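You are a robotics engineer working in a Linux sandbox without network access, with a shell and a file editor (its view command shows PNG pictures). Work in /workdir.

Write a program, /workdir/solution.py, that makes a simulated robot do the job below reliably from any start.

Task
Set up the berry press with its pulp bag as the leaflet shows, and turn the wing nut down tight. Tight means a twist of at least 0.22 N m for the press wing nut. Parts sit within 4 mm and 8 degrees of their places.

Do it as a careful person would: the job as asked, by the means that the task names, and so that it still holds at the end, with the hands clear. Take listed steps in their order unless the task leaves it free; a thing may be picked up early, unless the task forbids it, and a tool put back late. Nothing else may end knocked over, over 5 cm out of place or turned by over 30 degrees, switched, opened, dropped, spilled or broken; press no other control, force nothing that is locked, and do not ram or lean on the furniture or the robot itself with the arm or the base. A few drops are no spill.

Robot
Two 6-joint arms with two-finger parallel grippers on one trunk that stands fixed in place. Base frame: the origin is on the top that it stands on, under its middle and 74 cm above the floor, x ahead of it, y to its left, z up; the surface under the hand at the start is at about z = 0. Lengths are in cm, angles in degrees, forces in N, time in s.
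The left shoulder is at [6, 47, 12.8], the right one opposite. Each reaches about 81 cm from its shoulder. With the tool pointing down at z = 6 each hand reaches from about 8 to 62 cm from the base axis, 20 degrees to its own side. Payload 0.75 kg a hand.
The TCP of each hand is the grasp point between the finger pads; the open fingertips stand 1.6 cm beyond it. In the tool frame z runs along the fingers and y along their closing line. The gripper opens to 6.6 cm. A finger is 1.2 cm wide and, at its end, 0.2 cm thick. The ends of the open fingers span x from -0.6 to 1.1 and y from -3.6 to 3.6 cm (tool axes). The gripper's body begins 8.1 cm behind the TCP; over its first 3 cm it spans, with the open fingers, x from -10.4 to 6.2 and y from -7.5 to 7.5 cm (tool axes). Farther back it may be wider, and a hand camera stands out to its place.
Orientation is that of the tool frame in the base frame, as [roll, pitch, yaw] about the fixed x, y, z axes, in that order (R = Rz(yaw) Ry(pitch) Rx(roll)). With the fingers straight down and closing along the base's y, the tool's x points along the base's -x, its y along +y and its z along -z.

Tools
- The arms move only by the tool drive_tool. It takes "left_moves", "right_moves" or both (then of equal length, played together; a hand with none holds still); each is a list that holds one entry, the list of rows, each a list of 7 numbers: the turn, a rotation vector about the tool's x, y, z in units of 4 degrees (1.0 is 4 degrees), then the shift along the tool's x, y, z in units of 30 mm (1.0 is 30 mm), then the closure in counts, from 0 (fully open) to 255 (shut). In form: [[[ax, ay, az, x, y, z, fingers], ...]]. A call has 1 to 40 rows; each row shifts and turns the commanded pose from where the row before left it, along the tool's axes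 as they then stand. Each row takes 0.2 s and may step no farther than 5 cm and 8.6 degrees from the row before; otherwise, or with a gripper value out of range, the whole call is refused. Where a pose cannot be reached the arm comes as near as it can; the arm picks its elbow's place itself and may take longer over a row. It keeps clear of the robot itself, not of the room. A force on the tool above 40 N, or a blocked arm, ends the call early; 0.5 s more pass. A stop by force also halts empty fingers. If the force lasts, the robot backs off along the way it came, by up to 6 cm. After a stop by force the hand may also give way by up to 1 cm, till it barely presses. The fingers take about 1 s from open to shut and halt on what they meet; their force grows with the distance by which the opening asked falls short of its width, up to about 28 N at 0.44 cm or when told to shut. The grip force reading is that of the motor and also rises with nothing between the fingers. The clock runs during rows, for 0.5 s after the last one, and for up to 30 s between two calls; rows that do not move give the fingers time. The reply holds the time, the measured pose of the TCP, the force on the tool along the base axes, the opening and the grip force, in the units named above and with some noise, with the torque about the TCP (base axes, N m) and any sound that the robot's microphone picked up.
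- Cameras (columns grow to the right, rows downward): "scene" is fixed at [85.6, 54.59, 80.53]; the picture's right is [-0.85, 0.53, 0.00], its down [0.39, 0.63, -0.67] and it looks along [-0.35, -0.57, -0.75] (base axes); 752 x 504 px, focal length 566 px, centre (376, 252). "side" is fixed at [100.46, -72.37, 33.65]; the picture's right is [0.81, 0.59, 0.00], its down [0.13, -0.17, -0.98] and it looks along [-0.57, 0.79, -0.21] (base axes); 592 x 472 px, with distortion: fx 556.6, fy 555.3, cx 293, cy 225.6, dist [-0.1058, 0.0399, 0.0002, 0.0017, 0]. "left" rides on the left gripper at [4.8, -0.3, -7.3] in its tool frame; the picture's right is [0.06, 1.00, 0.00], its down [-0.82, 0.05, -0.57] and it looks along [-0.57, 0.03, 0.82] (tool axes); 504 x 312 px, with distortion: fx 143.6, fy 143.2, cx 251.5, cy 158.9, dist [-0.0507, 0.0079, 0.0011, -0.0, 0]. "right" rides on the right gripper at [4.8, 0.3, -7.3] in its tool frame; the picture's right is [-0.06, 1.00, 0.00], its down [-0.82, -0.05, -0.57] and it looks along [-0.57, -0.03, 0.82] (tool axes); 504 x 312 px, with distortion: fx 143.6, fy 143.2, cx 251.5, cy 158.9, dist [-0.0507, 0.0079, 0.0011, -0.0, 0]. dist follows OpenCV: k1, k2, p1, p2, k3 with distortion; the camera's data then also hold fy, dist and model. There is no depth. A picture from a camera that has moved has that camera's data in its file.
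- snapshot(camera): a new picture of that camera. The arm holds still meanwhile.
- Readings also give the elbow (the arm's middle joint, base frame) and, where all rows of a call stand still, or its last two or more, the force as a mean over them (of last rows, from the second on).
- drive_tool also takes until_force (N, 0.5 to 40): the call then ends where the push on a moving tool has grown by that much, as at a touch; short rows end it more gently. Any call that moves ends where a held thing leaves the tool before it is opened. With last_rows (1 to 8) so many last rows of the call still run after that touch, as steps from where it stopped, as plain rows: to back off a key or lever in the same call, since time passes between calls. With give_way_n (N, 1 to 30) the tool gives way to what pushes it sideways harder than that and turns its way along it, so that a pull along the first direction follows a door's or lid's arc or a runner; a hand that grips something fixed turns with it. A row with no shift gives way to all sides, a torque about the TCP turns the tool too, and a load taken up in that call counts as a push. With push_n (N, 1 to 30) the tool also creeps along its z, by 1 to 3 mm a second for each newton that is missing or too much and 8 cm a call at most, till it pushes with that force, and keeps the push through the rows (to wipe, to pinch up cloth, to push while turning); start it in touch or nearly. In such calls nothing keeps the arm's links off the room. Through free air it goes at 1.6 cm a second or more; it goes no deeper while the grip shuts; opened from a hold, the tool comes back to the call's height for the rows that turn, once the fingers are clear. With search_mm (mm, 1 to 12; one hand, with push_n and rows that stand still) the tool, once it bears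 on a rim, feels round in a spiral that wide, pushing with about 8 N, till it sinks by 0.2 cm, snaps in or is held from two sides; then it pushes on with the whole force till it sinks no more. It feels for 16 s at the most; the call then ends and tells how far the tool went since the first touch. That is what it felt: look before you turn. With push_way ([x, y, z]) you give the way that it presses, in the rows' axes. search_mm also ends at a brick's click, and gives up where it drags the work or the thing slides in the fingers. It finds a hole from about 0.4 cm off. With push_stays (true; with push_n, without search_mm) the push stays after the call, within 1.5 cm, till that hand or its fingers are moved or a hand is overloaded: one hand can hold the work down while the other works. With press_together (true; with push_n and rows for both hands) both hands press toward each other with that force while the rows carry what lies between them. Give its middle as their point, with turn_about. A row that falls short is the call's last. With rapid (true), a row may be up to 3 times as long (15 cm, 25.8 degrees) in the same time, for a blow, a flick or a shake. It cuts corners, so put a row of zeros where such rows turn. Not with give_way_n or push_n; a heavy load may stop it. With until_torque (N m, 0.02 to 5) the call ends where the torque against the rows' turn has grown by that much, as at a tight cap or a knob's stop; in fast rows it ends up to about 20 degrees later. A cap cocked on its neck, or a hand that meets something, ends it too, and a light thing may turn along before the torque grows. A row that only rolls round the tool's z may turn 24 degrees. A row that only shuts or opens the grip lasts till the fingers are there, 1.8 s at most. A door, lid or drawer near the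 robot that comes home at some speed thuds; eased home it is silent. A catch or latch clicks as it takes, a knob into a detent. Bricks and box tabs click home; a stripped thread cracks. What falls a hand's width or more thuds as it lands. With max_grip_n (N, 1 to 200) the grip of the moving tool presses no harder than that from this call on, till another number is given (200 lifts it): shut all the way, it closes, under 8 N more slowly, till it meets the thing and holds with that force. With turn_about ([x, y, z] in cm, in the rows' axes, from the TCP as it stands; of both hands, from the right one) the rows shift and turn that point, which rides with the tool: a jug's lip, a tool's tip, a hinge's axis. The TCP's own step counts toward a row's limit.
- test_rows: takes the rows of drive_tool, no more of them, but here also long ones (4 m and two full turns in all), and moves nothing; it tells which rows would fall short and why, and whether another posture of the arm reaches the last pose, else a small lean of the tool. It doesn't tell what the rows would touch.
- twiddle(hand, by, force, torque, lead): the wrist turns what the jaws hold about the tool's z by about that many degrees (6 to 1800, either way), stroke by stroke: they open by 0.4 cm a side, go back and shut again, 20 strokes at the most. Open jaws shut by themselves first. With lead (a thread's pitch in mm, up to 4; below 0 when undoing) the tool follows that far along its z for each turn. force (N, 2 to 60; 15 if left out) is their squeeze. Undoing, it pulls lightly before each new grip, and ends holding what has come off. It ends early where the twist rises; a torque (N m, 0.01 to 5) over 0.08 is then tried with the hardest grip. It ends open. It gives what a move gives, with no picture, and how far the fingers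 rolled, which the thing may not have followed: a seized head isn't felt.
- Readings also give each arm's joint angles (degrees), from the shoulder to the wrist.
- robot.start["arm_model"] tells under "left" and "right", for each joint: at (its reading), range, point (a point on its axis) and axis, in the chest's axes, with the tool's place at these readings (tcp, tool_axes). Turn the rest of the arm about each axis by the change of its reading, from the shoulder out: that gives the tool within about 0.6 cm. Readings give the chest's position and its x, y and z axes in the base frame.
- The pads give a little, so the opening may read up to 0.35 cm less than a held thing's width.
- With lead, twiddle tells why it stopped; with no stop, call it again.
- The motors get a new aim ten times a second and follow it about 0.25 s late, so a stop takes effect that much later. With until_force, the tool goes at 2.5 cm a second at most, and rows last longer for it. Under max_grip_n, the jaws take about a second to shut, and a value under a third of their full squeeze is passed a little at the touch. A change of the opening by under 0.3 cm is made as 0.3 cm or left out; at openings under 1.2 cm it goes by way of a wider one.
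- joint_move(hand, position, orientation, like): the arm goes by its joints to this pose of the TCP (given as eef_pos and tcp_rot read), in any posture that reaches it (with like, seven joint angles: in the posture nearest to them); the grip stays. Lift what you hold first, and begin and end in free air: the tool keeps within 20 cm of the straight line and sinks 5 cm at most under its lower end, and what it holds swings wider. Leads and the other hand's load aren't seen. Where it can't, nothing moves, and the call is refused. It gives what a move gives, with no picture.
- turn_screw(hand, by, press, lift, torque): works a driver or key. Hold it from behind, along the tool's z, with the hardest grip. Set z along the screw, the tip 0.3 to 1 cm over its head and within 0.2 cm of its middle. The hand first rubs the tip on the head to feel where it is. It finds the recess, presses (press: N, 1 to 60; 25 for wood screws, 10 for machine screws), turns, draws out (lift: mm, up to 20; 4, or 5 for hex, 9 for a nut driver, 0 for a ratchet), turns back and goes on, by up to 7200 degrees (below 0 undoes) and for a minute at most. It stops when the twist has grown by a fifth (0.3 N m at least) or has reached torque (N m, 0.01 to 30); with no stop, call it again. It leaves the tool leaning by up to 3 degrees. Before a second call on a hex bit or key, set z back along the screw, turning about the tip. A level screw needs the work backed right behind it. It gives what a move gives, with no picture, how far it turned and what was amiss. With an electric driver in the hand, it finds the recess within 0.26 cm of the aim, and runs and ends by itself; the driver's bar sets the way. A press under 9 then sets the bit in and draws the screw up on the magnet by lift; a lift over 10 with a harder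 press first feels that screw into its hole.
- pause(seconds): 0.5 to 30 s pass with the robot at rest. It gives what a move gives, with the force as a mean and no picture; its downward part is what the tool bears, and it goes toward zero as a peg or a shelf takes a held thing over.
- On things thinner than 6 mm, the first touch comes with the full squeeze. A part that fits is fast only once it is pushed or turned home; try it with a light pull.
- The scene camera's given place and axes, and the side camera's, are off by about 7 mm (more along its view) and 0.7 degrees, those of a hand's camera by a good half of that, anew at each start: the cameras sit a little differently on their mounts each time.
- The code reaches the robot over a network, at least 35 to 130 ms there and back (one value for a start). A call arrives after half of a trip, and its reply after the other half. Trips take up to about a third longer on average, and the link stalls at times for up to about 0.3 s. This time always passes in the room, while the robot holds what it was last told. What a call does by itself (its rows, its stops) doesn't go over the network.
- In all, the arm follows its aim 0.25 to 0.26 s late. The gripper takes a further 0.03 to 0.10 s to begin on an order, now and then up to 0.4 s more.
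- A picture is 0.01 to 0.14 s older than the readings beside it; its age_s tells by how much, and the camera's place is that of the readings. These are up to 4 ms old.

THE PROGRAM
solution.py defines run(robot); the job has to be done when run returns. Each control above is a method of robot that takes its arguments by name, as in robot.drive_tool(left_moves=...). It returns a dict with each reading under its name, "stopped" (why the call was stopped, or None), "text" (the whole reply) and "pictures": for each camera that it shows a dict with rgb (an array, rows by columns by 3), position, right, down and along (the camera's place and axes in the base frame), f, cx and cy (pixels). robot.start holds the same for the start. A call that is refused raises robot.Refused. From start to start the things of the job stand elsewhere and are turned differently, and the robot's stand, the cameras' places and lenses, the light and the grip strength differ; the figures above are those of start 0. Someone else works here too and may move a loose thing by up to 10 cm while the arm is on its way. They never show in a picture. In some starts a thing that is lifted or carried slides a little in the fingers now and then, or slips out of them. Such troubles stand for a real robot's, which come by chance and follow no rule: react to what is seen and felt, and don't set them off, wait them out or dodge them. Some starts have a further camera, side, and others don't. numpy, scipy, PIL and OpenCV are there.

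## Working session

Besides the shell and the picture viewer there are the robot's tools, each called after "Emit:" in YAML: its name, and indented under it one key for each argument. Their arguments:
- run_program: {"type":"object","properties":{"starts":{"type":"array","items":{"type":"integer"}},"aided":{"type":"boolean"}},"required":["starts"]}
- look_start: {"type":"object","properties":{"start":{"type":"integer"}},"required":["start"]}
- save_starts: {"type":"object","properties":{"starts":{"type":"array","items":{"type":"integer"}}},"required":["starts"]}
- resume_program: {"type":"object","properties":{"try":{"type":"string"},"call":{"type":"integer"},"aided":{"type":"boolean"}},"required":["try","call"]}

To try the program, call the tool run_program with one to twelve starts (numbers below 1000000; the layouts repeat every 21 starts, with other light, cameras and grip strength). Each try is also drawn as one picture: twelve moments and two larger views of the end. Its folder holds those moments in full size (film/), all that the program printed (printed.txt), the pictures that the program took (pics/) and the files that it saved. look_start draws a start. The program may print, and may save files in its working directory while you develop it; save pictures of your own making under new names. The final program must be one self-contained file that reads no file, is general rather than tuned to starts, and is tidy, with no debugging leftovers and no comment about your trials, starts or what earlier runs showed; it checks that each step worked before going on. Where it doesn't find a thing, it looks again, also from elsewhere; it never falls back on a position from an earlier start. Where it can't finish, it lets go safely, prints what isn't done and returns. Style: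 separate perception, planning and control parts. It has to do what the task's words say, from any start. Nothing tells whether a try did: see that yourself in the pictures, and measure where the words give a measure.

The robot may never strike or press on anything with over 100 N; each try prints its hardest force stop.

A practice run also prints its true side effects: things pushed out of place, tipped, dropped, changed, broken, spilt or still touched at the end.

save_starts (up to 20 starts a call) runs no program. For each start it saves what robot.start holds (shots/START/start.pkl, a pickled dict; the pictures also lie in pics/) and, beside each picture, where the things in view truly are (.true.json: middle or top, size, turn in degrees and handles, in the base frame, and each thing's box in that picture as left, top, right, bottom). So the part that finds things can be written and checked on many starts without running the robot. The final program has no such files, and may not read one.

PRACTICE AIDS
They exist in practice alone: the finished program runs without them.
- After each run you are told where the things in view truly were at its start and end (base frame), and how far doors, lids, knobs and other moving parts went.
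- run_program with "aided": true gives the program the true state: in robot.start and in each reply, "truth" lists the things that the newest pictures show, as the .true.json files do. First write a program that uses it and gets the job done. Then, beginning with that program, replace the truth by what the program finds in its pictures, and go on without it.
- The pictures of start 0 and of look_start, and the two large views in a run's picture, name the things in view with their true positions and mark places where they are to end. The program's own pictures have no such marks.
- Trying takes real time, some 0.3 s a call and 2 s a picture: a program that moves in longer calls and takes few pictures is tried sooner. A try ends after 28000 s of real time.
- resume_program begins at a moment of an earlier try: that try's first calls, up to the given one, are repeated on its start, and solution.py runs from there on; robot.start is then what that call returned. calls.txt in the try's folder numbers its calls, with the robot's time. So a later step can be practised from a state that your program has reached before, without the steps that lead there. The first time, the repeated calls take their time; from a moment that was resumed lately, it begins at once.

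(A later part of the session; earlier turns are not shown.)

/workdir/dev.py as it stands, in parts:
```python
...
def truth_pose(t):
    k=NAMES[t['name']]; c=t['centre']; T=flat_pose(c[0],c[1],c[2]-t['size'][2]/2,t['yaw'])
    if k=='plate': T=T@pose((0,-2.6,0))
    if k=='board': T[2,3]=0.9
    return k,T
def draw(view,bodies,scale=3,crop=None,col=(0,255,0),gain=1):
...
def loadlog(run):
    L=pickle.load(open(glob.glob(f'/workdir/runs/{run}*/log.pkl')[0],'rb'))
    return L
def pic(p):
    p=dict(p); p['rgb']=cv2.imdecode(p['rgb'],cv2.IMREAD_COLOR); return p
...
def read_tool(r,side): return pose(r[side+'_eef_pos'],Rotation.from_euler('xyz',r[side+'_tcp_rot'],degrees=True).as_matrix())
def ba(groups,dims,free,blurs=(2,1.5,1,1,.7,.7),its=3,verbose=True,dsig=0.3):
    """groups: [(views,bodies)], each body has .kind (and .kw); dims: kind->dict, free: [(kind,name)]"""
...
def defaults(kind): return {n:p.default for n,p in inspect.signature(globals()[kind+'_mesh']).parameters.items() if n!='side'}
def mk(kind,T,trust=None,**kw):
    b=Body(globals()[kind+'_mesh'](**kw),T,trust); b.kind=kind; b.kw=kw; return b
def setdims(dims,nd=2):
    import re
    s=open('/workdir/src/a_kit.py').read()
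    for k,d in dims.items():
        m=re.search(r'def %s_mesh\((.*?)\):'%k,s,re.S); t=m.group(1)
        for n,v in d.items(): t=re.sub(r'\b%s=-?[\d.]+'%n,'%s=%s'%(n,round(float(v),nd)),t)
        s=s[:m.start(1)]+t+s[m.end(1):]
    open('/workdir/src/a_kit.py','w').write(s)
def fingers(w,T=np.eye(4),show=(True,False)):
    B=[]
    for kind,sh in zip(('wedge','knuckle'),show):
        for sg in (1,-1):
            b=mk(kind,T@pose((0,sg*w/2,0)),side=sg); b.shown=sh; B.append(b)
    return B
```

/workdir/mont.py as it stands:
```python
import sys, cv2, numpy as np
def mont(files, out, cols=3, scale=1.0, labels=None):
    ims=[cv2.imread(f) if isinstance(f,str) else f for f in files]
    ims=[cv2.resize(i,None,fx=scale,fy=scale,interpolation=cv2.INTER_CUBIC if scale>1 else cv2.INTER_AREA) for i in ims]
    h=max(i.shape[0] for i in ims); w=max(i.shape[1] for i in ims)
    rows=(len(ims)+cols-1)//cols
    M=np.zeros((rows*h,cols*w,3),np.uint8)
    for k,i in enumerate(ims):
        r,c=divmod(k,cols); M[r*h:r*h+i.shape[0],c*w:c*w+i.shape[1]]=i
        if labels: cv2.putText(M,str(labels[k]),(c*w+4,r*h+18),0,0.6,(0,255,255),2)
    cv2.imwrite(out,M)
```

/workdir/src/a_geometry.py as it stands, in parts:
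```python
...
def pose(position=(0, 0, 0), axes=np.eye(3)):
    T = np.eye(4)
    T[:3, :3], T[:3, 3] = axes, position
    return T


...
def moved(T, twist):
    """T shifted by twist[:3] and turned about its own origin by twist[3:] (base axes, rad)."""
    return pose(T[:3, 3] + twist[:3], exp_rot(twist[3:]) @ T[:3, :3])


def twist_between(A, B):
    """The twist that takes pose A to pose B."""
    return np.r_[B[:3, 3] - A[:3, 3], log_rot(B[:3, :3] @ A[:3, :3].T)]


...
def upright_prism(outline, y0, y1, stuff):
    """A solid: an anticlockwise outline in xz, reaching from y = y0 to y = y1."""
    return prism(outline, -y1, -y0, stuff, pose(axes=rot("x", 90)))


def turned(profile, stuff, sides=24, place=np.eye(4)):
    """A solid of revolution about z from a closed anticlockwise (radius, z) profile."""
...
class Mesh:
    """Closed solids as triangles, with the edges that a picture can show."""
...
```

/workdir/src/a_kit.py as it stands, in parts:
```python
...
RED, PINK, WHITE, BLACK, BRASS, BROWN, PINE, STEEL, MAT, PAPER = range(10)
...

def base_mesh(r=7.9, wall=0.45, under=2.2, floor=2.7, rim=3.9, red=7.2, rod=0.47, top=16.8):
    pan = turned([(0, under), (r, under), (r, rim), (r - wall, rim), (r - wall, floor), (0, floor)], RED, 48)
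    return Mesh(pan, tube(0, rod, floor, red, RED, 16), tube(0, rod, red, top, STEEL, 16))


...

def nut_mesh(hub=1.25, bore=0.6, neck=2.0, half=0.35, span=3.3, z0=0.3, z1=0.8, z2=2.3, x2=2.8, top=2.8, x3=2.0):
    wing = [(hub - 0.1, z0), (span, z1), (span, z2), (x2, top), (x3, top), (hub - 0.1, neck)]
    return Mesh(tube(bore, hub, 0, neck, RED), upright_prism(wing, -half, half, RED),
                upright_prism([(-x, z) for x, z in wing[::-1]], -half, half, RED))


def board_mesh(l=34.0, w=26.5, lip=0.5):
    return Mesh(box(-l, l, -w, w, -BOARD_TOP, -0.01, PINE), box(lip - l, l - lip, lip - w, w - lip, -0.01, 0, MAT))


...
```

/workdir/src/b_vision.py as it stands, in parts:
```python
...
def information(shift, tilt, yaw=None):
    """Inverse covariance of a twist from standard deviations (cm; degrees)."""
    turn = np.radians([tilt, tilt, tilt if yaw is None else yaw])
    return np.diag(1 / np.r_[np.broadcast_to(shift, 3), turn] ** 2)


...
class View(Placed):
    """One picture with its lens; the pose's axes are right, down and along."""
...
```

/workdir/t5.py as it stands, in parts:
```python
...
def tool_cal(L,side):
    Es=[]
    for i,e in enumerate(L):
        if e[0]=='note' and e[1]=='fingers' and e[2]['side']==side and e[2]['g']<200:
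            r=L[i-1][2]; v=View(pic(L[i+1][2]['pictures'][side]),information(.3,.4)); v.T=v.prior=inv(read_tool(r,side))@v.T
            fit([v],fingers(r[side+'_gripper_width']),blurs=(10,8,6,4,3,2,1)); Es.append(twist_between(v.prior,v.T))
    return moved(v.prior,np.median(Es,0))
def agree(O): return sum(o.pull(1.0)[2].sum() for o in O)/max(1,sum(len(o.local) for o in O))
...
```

View /workdir/tmp/a.png

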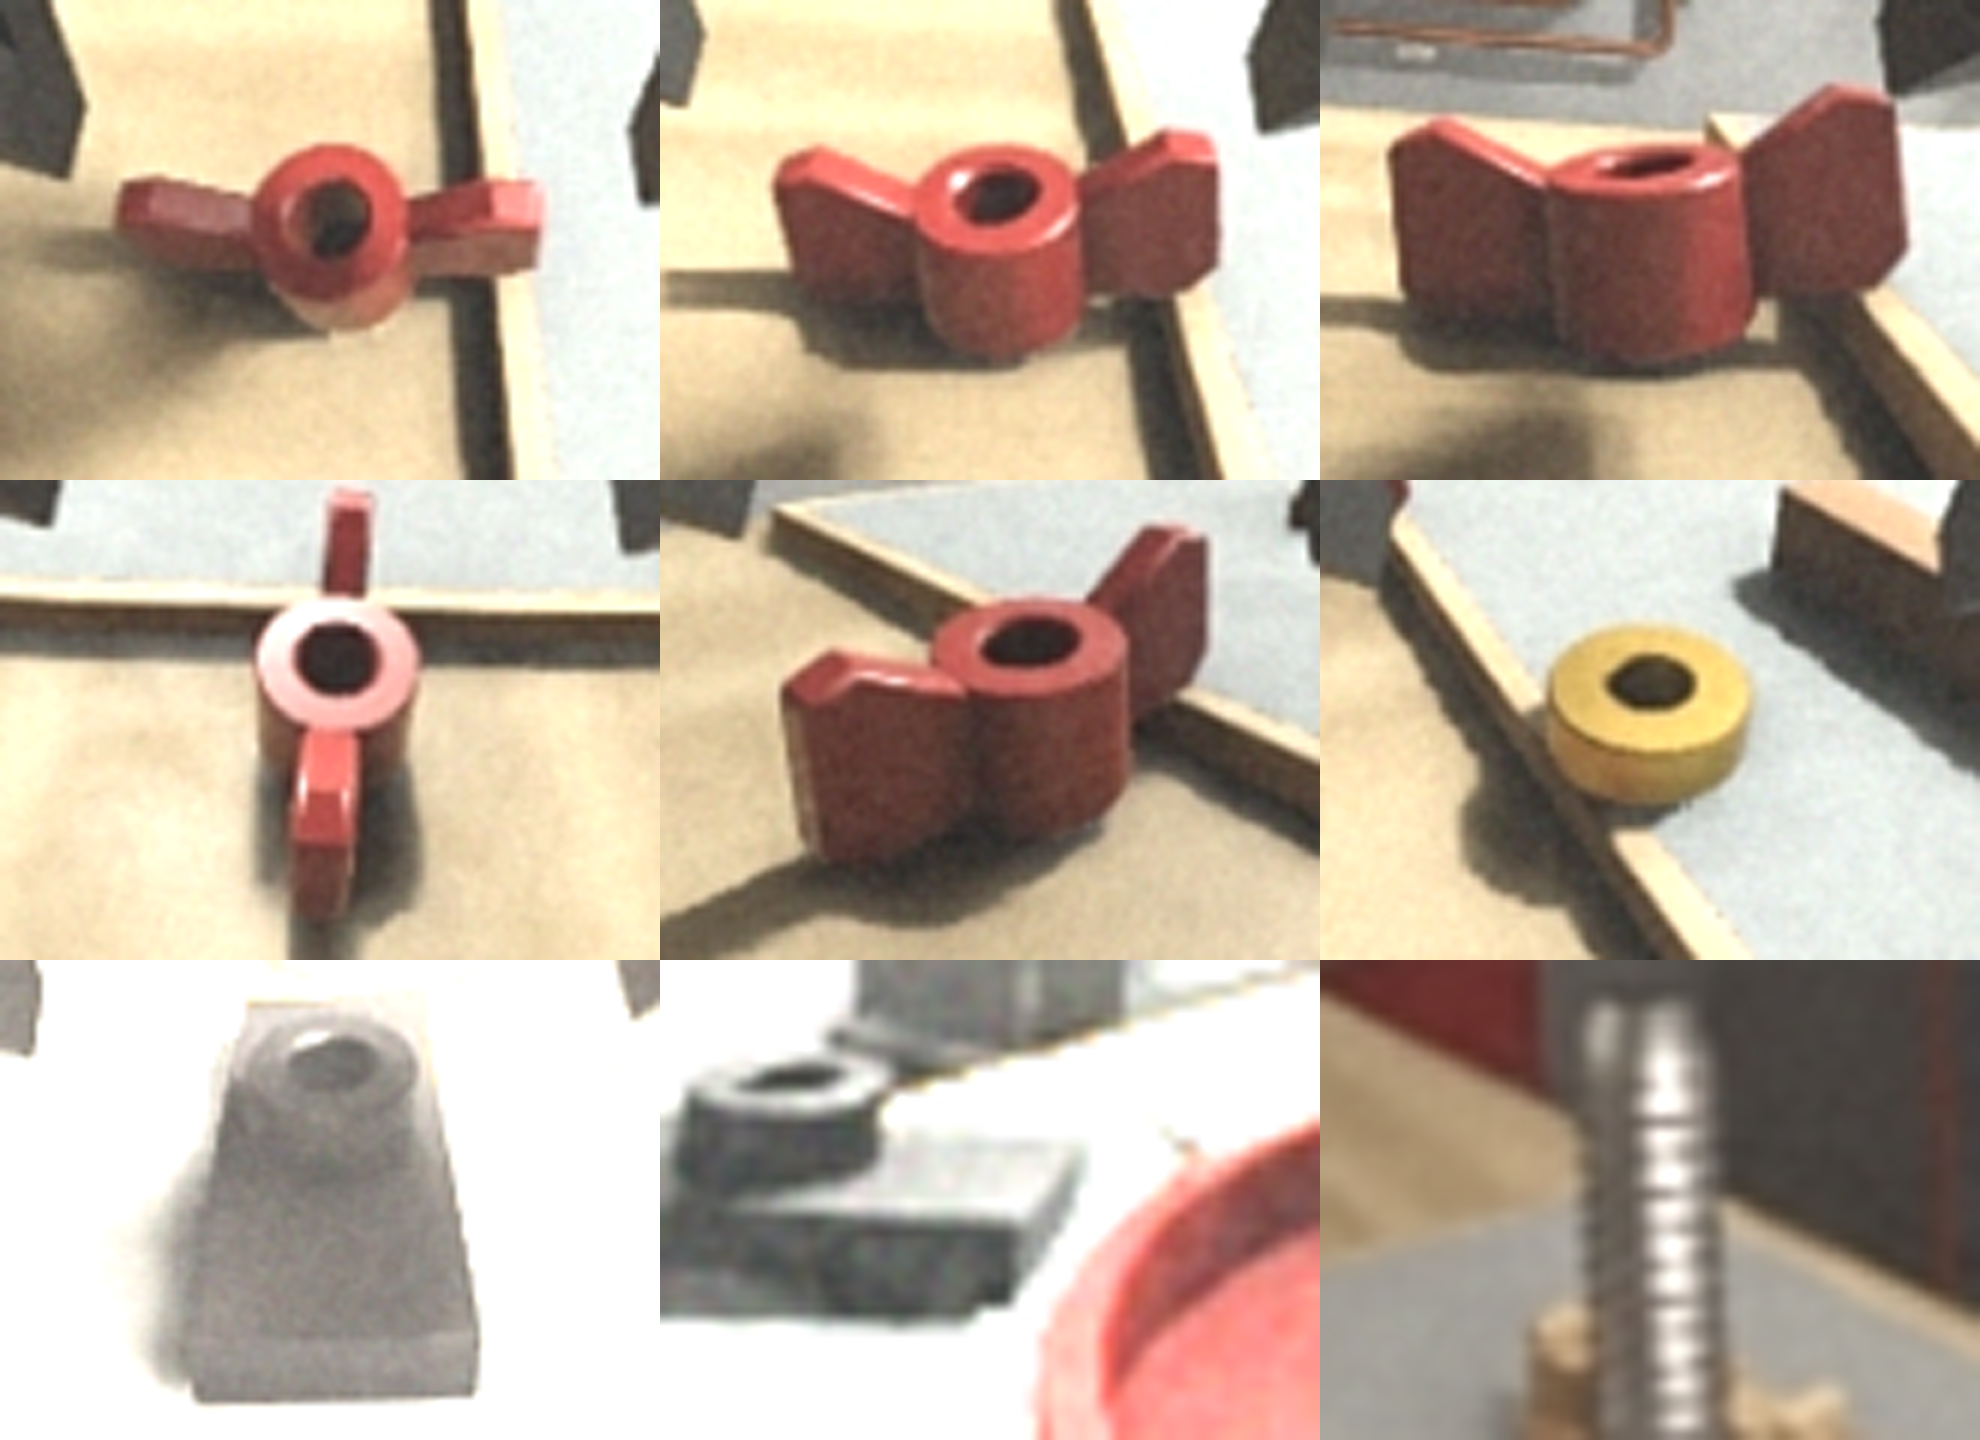

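```bash
cd /workdir && export OMP_NUM_THREADS=1 && cat > t8.py <<'E'
from dev import *
S=[pickle.load(open(f'shots/{n}/start.pkl','rb')) for n in range(40)]
print(S[0].keys()); print(json.dumps(S[0]['arm_model']['right'])); print(json.dumps(S[0]['arm_model']['left']))
print(set(str(s['chest position']) for s in S)); print(len(set(json.dumps(s['arm_model']) for s in S)))
print(json.dumps(S[5]['arm_model']['right']))
print([('side' in s['pictures'])*1 for s in S])
for s in S[:12]: print(s['left_eef_pos'],s['left_tcp_rot'],s['right_eef_pos'],s['right_tcp_rot'])
print({k:v for k,v in S[0]['pictures']['left'].items() if k!='rgb'})
mont([s['pictures']['scene']['rgb'][:,:,::-1] for s in S[:20]],'tmp/a.png',4,0.66)
E
python t8.py
```

```text
dict_keys(['stopped', 'text', 'time_s', 'left_eef_pos', 'left_tcp_rot', 'left_force', 'left_moment', 'left_gripper_width', 'left_finger_force', 'left_joint angles', 'left_elbow', 'right_eef_pos', 'right_tcp_rot', 'right_force', 'right_moment', 'right_gripper_width', 'right_finger_force', 'right_joint angles', 'right_elbow', 'chest position', 'chest axes', 'pictures', 'arm_model'])
{"at": [54.44, 31.0, 0.0, 42.25, 0.08, 108.17, 53.82], "range": [[-175.0, 175.0], [-104.0, 70.0], [0.0, 0.0], [2.0, 178.0], [-175.0, 175.0], [-105.0, 126.0], [-175.0, 175.0]], "point": [[6.0, -47.0, -4.8], [6.0, -47.0, 0.0], [6.0, -47.0, 0.0], [17.95, -30.28, 22.65], [29.09, -14.7, 28.42], [34.66, -6.91, 31.3], [34.5, -7.11, 20.83]], "axis": [[0.0, 0.0, 1.0], [-0.8135, 0.5816, 0.0], [0.0, 0.0, 0.0], [-0.8135, 0.5816, 0.0], [0.5569, 0.7789, 0.2883], [-0.8137, 0.5813, 0.0013], [-0.0154, -0.0192, -0.9997]], "slides": [false, false, false, false, false, false, false], "tcp": [34.36, -7.3, 11.33], "tool_axes": [[-0.9998, -0.0102, 0.0148], [-0.0105, 0.9998, -0.019], [-0.0146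, -0.0192, -0.9997]]}
{"at": [50.43, 8.9, 0.01, 75.87, 0.08, 96.49, 50.08], "range": [[-175.0, 175.0], [-104.0, 70.0], [0.0, 0.0], [2.0, 178.0], [-175.0, 175.0], [-105.0, 126.0], [-175.0, 175.0]], "point": [[6.0, 47.0, -4.8], [6.0, 47.0, 0.0], [6.0, 47.0, 0.0], [12.7, 38.89, 28.72], [25.39, 23.54, 30.55], [31.74, 15.86, 31.46], [31.58, 16.03, 20.98]], "axis": [[0.0, 0.0, -1.0], [0.7708, 0.6371, 0.0], [0.0, 0.0, 0.0], [0.7708, 0.6371, 0.0], [-0.6344, 0.7676, -0.0912], [0.7709, 0.637, -0.0015], [0.0151, -0.016, 0.9998]], "slides": [false, false, false, false, false, false, false], "tcp": [31.44, 16.18, 11.49], "tool_axes": [[-0.9999, 0.0052, 0.0144], [0.0055, 0.9999, 0.0159], [-0.0143, 0.016, -0.9998]]}
{'[0.01, 0.0, 12.81]', '[0.02, 0.01, 12.82]', '[-0.0, -0.0, 12.79]', '[0.0, -0.0, 12.81]', '[0.02, 0.03, 12.8]', '[-0.0, 0.01, 12.79]', '[-0.0, -0.0, 12.81]', '[0.0, -0.0, 12.8]', '[0.01, 0.0, 12.8]', '[0.0, -0.03, 12.79]', '[0.0, 0.01, 12.79]', '[0.01, -0.0, 12.8]', '[-0.0, -0.0, 12.8]', '[0.02, -0.01, 12.79]', '[0.01, 0.0, 12.79]', '[-0.03, -0.0, 12.8]', '[0.01, 0.01, 12.79]', '[0.0, 0.0, 12.81]', '[0.0, -0.0, 12.78]', '[-0.01, 0.0, 12.8]', '[0.0, 0.0, 12.82]', '[-0.0, 0.01, 12.78]', '[0.0, 0.0, 12.79]', '[-0.0, 0.01, 12.8]', '[-0.01, 0.01, 12.79]', '[-0.0, -0.01, 12.82]', '[-0.01, 0.0, 12.78]', '[-0.0, -0.01, 12.81]', '[0.01, 0.01, 12.8]', '[-0.01, -0.01, 12.81]', '[-0.0, 0.0, 12.8]', '[-0.0, -0.01, 12.79]', '[-0.02, -0.02, 12.81]', '[-0.02, 0.01, 12.79]', '[0.01, -0.01, 12.79]', '[0.0, -0.02, 12.8]'}
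40
{"at": [51.65, 14.98, 0.0, 67.49, 0.06, 98.9, 51.18], "range": [[-175.0, 175.0], [-104.0, 70.0], [0.0, 0.0], [2.0, 178.0], [-175.0, 175.0], [-105.0, 126.0], [-175.0, 175.0]], "point": [[6.0, -47.0, -4.8], [6.0, -47.0, 0.0], [6.0, -47.0, 0.0], [14.38, -36.4, 27.44], [26.68, -20.85, 30.06], [32.83, -13.08, 31.37], [32.67, -13.27, 20.9]], "axis": [[0.0, 0.0, 1.0], [-0.7843, 0.6204, 0.0], [0.0, 0.0, 0.0], [-0.7843, 0.6204, 0.0], [0.6151, 0.7775, 0.1309], [-0.7844, 0.6203, 0.001], [-0.0157, -0.0183, -0.9997]], "slides": [false, false, false, false, false, false, false], "tcp": [32.53, -13.44, 11.4], "tool_axes": [[-0.9999, -0.0076, 0.015], [-0.0078, 0.9998, -0.0182], [-0.0149, -0.0183, -0.9997]]}
[1, 1, 1, 1, 1, 1, 1, 1, 1, 1, 1, 1, 1, 1, 1, 1, 1, 1, 1, 1, 1, 1, 1, 1, 1, 1, 1, 1, 1, 1, 1, 1, 1, 1, 1, 1, 1, 1, 1, 1]
[31.45, 16.17, 24.29] [179.1, -0.8, 179.7] [34.37, -7.32, 24.13] [-178.9, -0.8, -179.4]
[35.1, 22.74, 24.29] [179.2, -0.8, 179.8] [36.95, -66.09, 23.11] [179.3, -1.4, 179.7]
[30.79, 17.58, 28.49] [179.1, -0.8, 179.8] [34.16, -8.05, 24.16] [-179.0, -0.8, -179.5]
[30.38, 18.28, 28.83] [179.0, -0.8, 179.9] [36.66, -66.73, 25.93] [179.3, -1.4, 179.7]
[30.4, 17.98, 24.35] [179.2, -0.8, 179.7] [34.48, -7.01, 24.16] [-178.9, -0.8, -179.5]
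[32.24, 14.53, 24.29] [179.2, -0.7, 179.7] [32.51, -13.45, 24.2] [-179.0, -0.9, -179.6]
[30.52, 17.93, 24.26] [179.0, -0.9, 179.8] [32.81, -12.67, 24.21] [-179.1, -0.8, -179.5]
[31.53, 16.07, 29.31] [179.1, -0.8, 179.9] [33.13, -11.88, 24.2] [-179.0, -0.8, -179.6]
[30.74, 17.46, 24.3] [179.1, -0.8, 179.8] [32.82, -12.57, 24.2] [-179.1, -0.8, -179.6]
[29.84, 19.12, 29.28] [179.0, -0.8, 179.9] [34.32, -7.35, 24.09] [-178.8, -0.9, -179.5]
[31.51, 16.04, 24.28] [179.0, -0.8, 179.8] [33.64, -10.08, 24.12] [-178.9, -0.9, -179.5]
[30.12, 18.59, 24.28] [179.1, -0.8, 179.8] [33.82, -9.55, 24.14] [-179.1, -0.9, -179.4]
{'position': array([26.84, 15.8 , 31.61]), 'right': array([-0.05,  1.  ,  0.02]), 'down': array([0.82, 0.03, 0.56]), 'along': array([ 0.56,  0.04, -0.83]), 'f': 143.6, 'cx': 251.5, 'cy': 158.9, 'fy': 143.2, 'dist': array([-0.05,  0.01,  0.  , -0.  ,  0.  ]), 'model': 'radial', 'age_s': 0.037}
```

View /workdir/tmp/a.png

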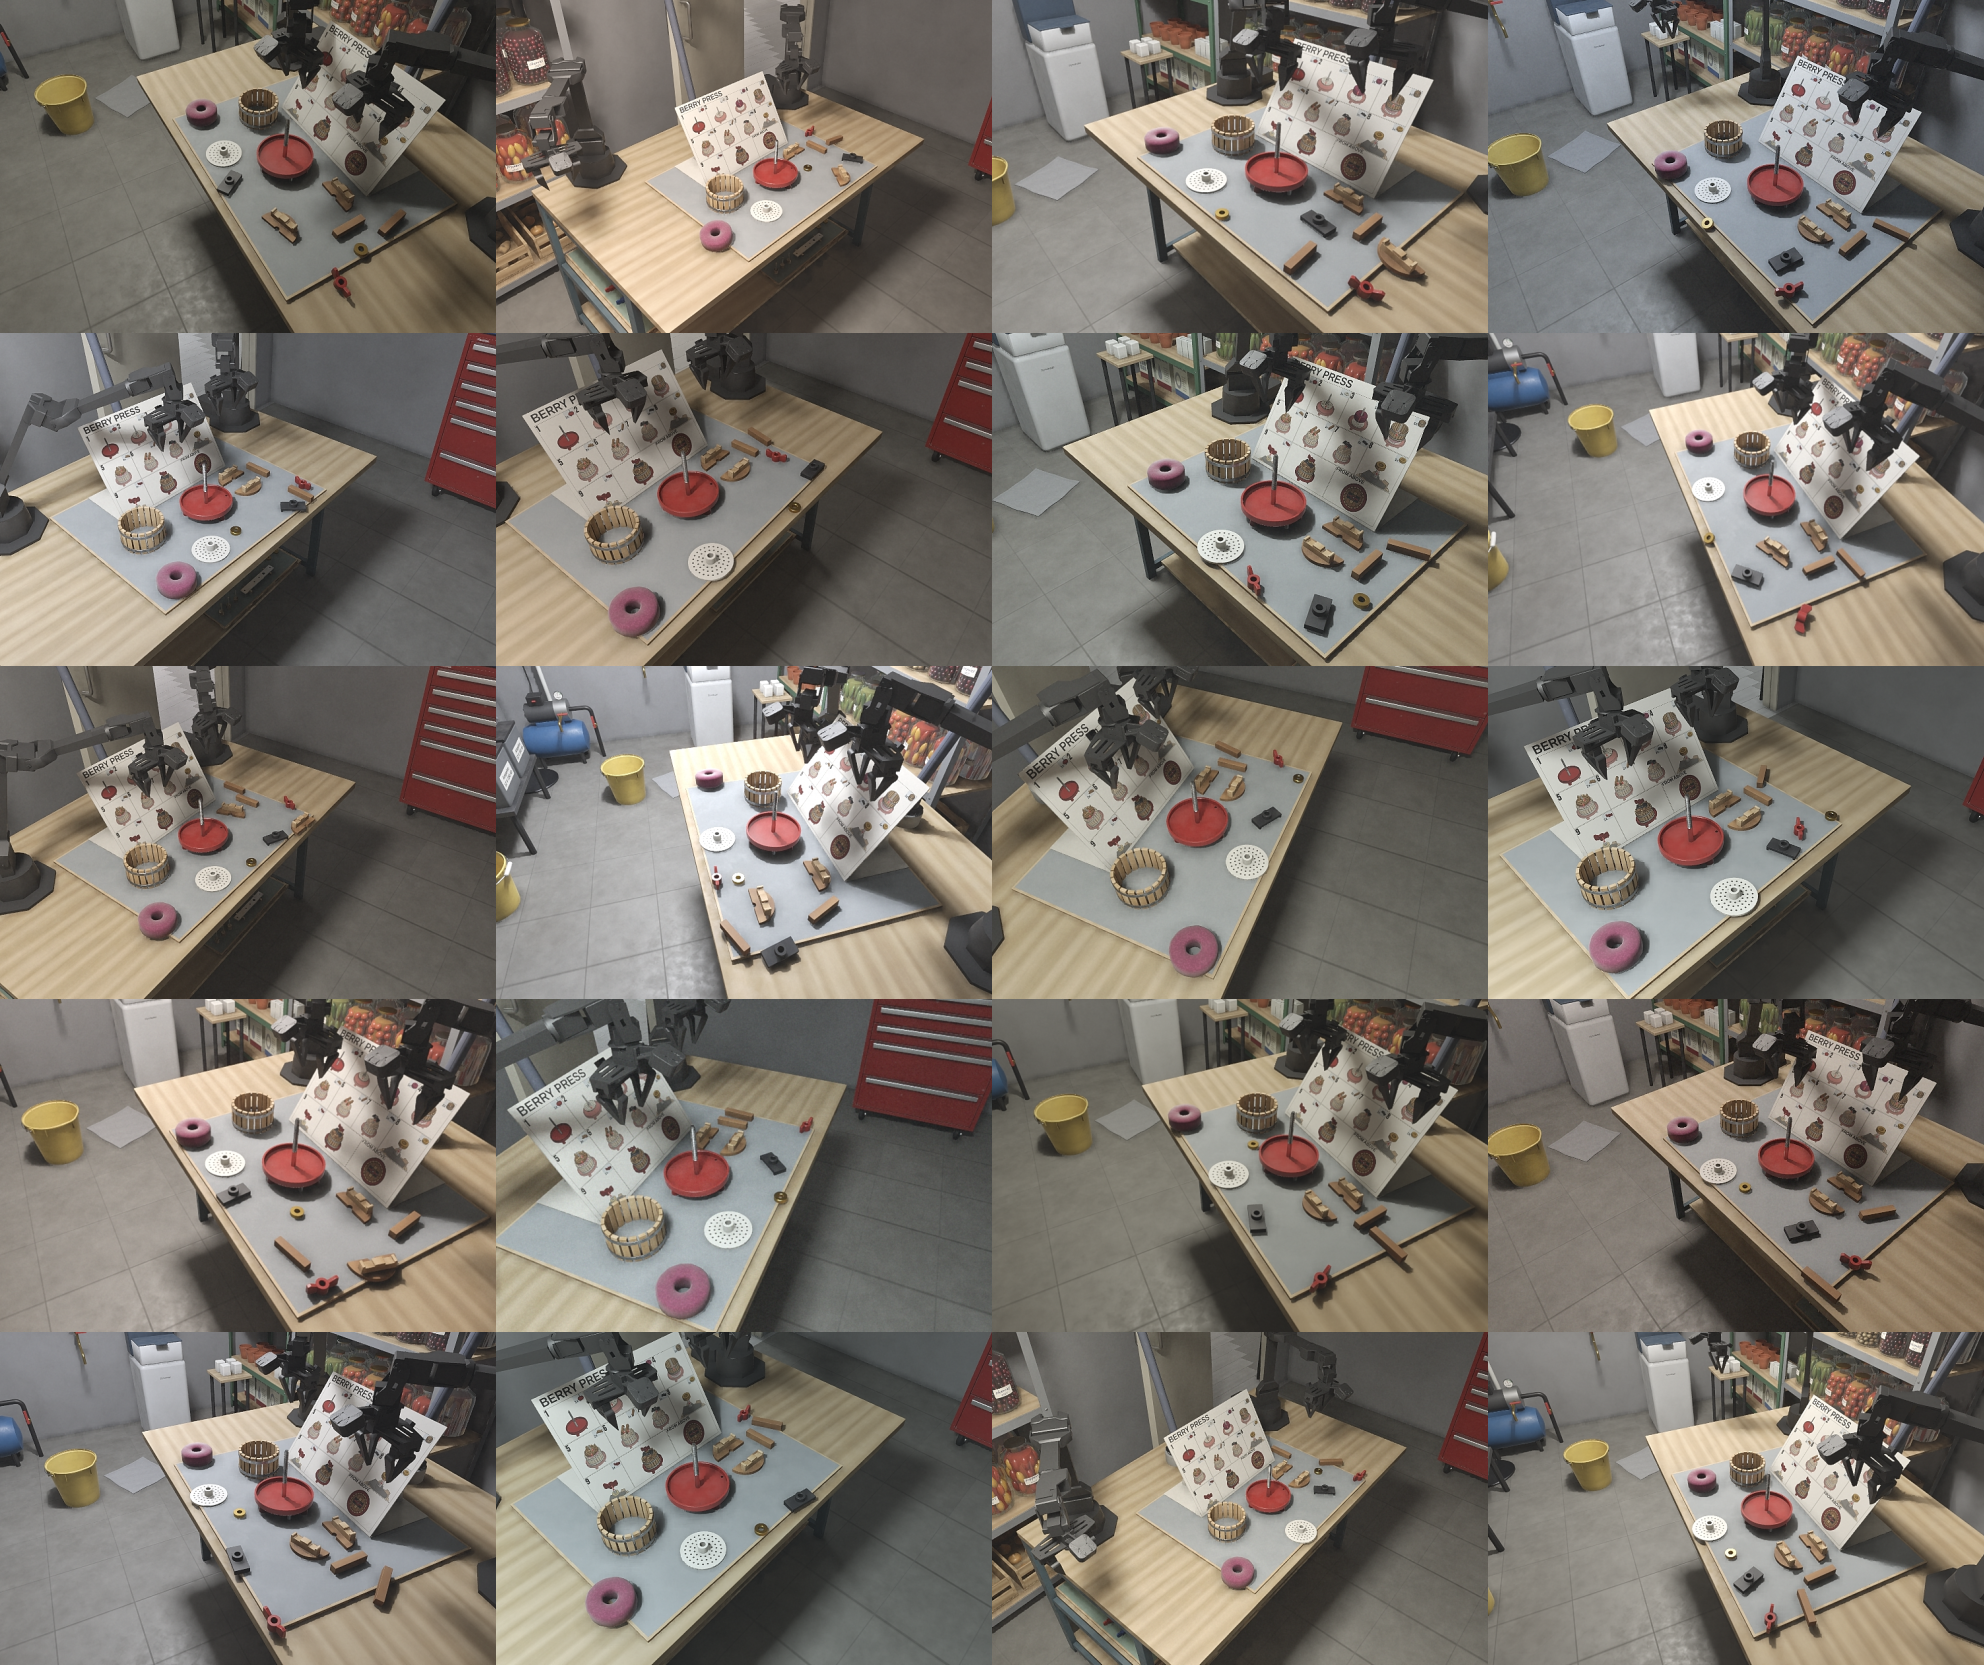

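```bash
cd /workdir && export OMP_NUM_THREADS=1 && python - <<'E'
s=open('src/a_kit.py').read()
i=s.index('def nut_mesh'); j=s.index('def board_mesh')
s=s[:i]+'''def nut_mesh(hub=1.3, crown=1.15, bore=0.58, neck=2.0, half=0.35, span=3.3, z0=0.4, x0=2.9, z1=0.8, z2=2.5, x2=2.7, top=2.8, z3=1.9):
    wing = [(1.1, z0), (x0, z0), (span, z1), (span, z2), (x2, top), (1.1, z3)]
    return Mesh(turned([(bore, 0), (hub, 0), (crown, neck), (bore, neck)], RED), upright_prism(wing, -half, half, RED),
                upright_prism([(-x, z) for x, z in wing[::-1]], -half, half, RED))


'''+s[j:]
s=s.replace('''def base_mesh(r=7.9, wall=0.45, under=2.2,''','''def base_mesh(r=7.9, r0=7.9, wall=0.45, wall0=0.45, under=2.2,''').replace("(0, under), (r, under), (r, rim), (r - wall, rim), (r - wall, floor)","(0, under), (r0, under), (r, rim), (r - wall, rim), (r - wall0, floor)")
open('src/a_kit.py','w').write(s)
E
cat > t9.py <<'E'
from dev import *
exec(open('t5.py').read().split('out={}')[0])
L=loadlog('008'); mount={s:tool_cal(L,s) for s in ('left','right')}; last={'left':np.zeros(6),'right':np.zeros(6)}
tr=L[0][2]['truth']
B=[]
for t in tr:
    k,T=truth_pose(t)
    if k=='nut': T=pose(t['centre'],rot('z',t['yaw'])@rot('y',-10))@pose((0,0,-1.4))
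    B.append(mk(k,T))
V=[]
for i,e in enumerate(L):
    if e[0]=='drive_tool': r=e[2]
    if e[0]=='snapshot' and e[1]['camera'] in mount and L[i-1][0]!='note':
        side=e[1]['camera']; T=read_tool(r,side)
        v=View(pic(e[2]['pictures'][side]),information(1,4)); v.prior=T@mount[side]; best=None
        for d in [last[side]]+[np.r_[0,0,0,np.radians(a)] for a in ([0,0,0],[0,4,0],[0,-4,0],[4,0,0],[-4,0,0])]:
            v.T=moved(v.prior,d)
            for bl in ((8,5),(3,2,1.2,.7)):
                F=fingers(6.7,v.T@inv(mount[side]),(False,False)); O=fit([v],B+F,blurs=bl,most=150)
            a=agree(O)
            if best is None or a>best[0]: best=(a,v.T)
            if a>0.6: break
        v.T=best[1]; last[side]=twist_between(v.prior,v.T) if best[0]>.45 else last[side]
        v.own=fingers(6.7,v.T@inv(mount[side]),(False,False)); v.a=best[0]; v.prior=v.T; V.append(v)
print([round(v.a,2) for v in V])
pickle.dump((V,B),open('tmp/close.pkl','wb'))
E
python t9.py
cat > t10.py <<'E'
from dev import *
V,B=pickle.load(open('tmp/close.pkl','rb'))
V=[v for v in V if v.a>.5]
for b in B: b.trust=information([.05,.05,.005],.05,.5) if b.kind!='nut' else information(.1,2,2)
kinds=['base','grate','bag','drum','plate','block','yoke','ring','nut','board','leaflet']
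dims={k:defaults(k) for k in kinds}
free=[(k,n) for k in kinds for n in dims[k] if (k,n) not in (('board','l'),('board','w'))]
ba([(V,B)],dims,free,blurs=(1.5,1.2,1,1,.8,.7,.7,.7),dsig=.15)
pickle.dump((V,B,dims),open('tmp/close2.pkl','wb'))
mont([draw(V[k],B+V[k].own,4,(175,30,160,120),gain=1.3) for k in (2,4,8,10,12,13,14,17,20,21,23,24)],'tmp/a.png',3)
E
time python t10.py
```

```text
[np.float64(0.68), np.float64(0.71), np.float64(0.7), np.float64(0.69), np.float64(0.68), np.float64(0.73), np.float64(0.71), np.float64(0.73), np.float64(0.73), np.float64(0.73), np.float64(0.72), np.float64(0.7), np.float64(0.71), np.float64(0.73), np.float64(0.72), np.float64(0.71), np.float64(0.61), np.float64(0.63), np.float64(0.64), np.float64(0.64), np.float64(0.65), np.float64(0.61), np.float64(0.68), np.float64(0.7), np.float64(0.72), np.float64(0.7)]
base r=7.87, r0=7.84, wall=0.44, wall0=0.47, under=2.32, floor=2.74, rim=4.00, red=7.27, rod=0.56, top=16.78
grate r=5.26, disc=0.51, hub=1.19, bore=0.64, top=2.48
bag r=4.89, bore=1.44?, top=4.06?, r1=4.88, z1=3.20?, r2=4.83, z2=3.66, r3=3.99?, r4=2.11?, z4=4.09?, r5=1.50, z5=3.70, z6=3.00?
drum inner=5.42, outer=6.14, top=6.93, band=6.24, z0=0.72, z1=1.63, z2=5.27, z3=6.18
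plate r=5.20, gap=0.06, notch=0.75, disc=0.93, y0=1.79, y1=3.38, end=3.67, a=1.05, b=3.10, seat=2.52, top=3.11
block w=0.87, l=4.49, top=1.94
yoke l=3.78, w=1.78, low=-0.08, deck=1.16, boss=1.27, bore=0.65, top=2.34
ring r=1.57, bore=0.68, top=0.98
nut hub=1.27, crown=1.26, bore=0.65, neck=1.95, half=0.37, span=3.24, z0=0.26?, x0=2.81?, z1=0.70?, z2=2.52?, x2=2.63, top=2.72, z3=1.79?
board lip=0.55
leaflet l=21.19, front=-9.54?, crest=5.24?, back=9.65?, top=26.62?
real	0m6.462s
user	0m6.238s
sys	0m0.264s
```

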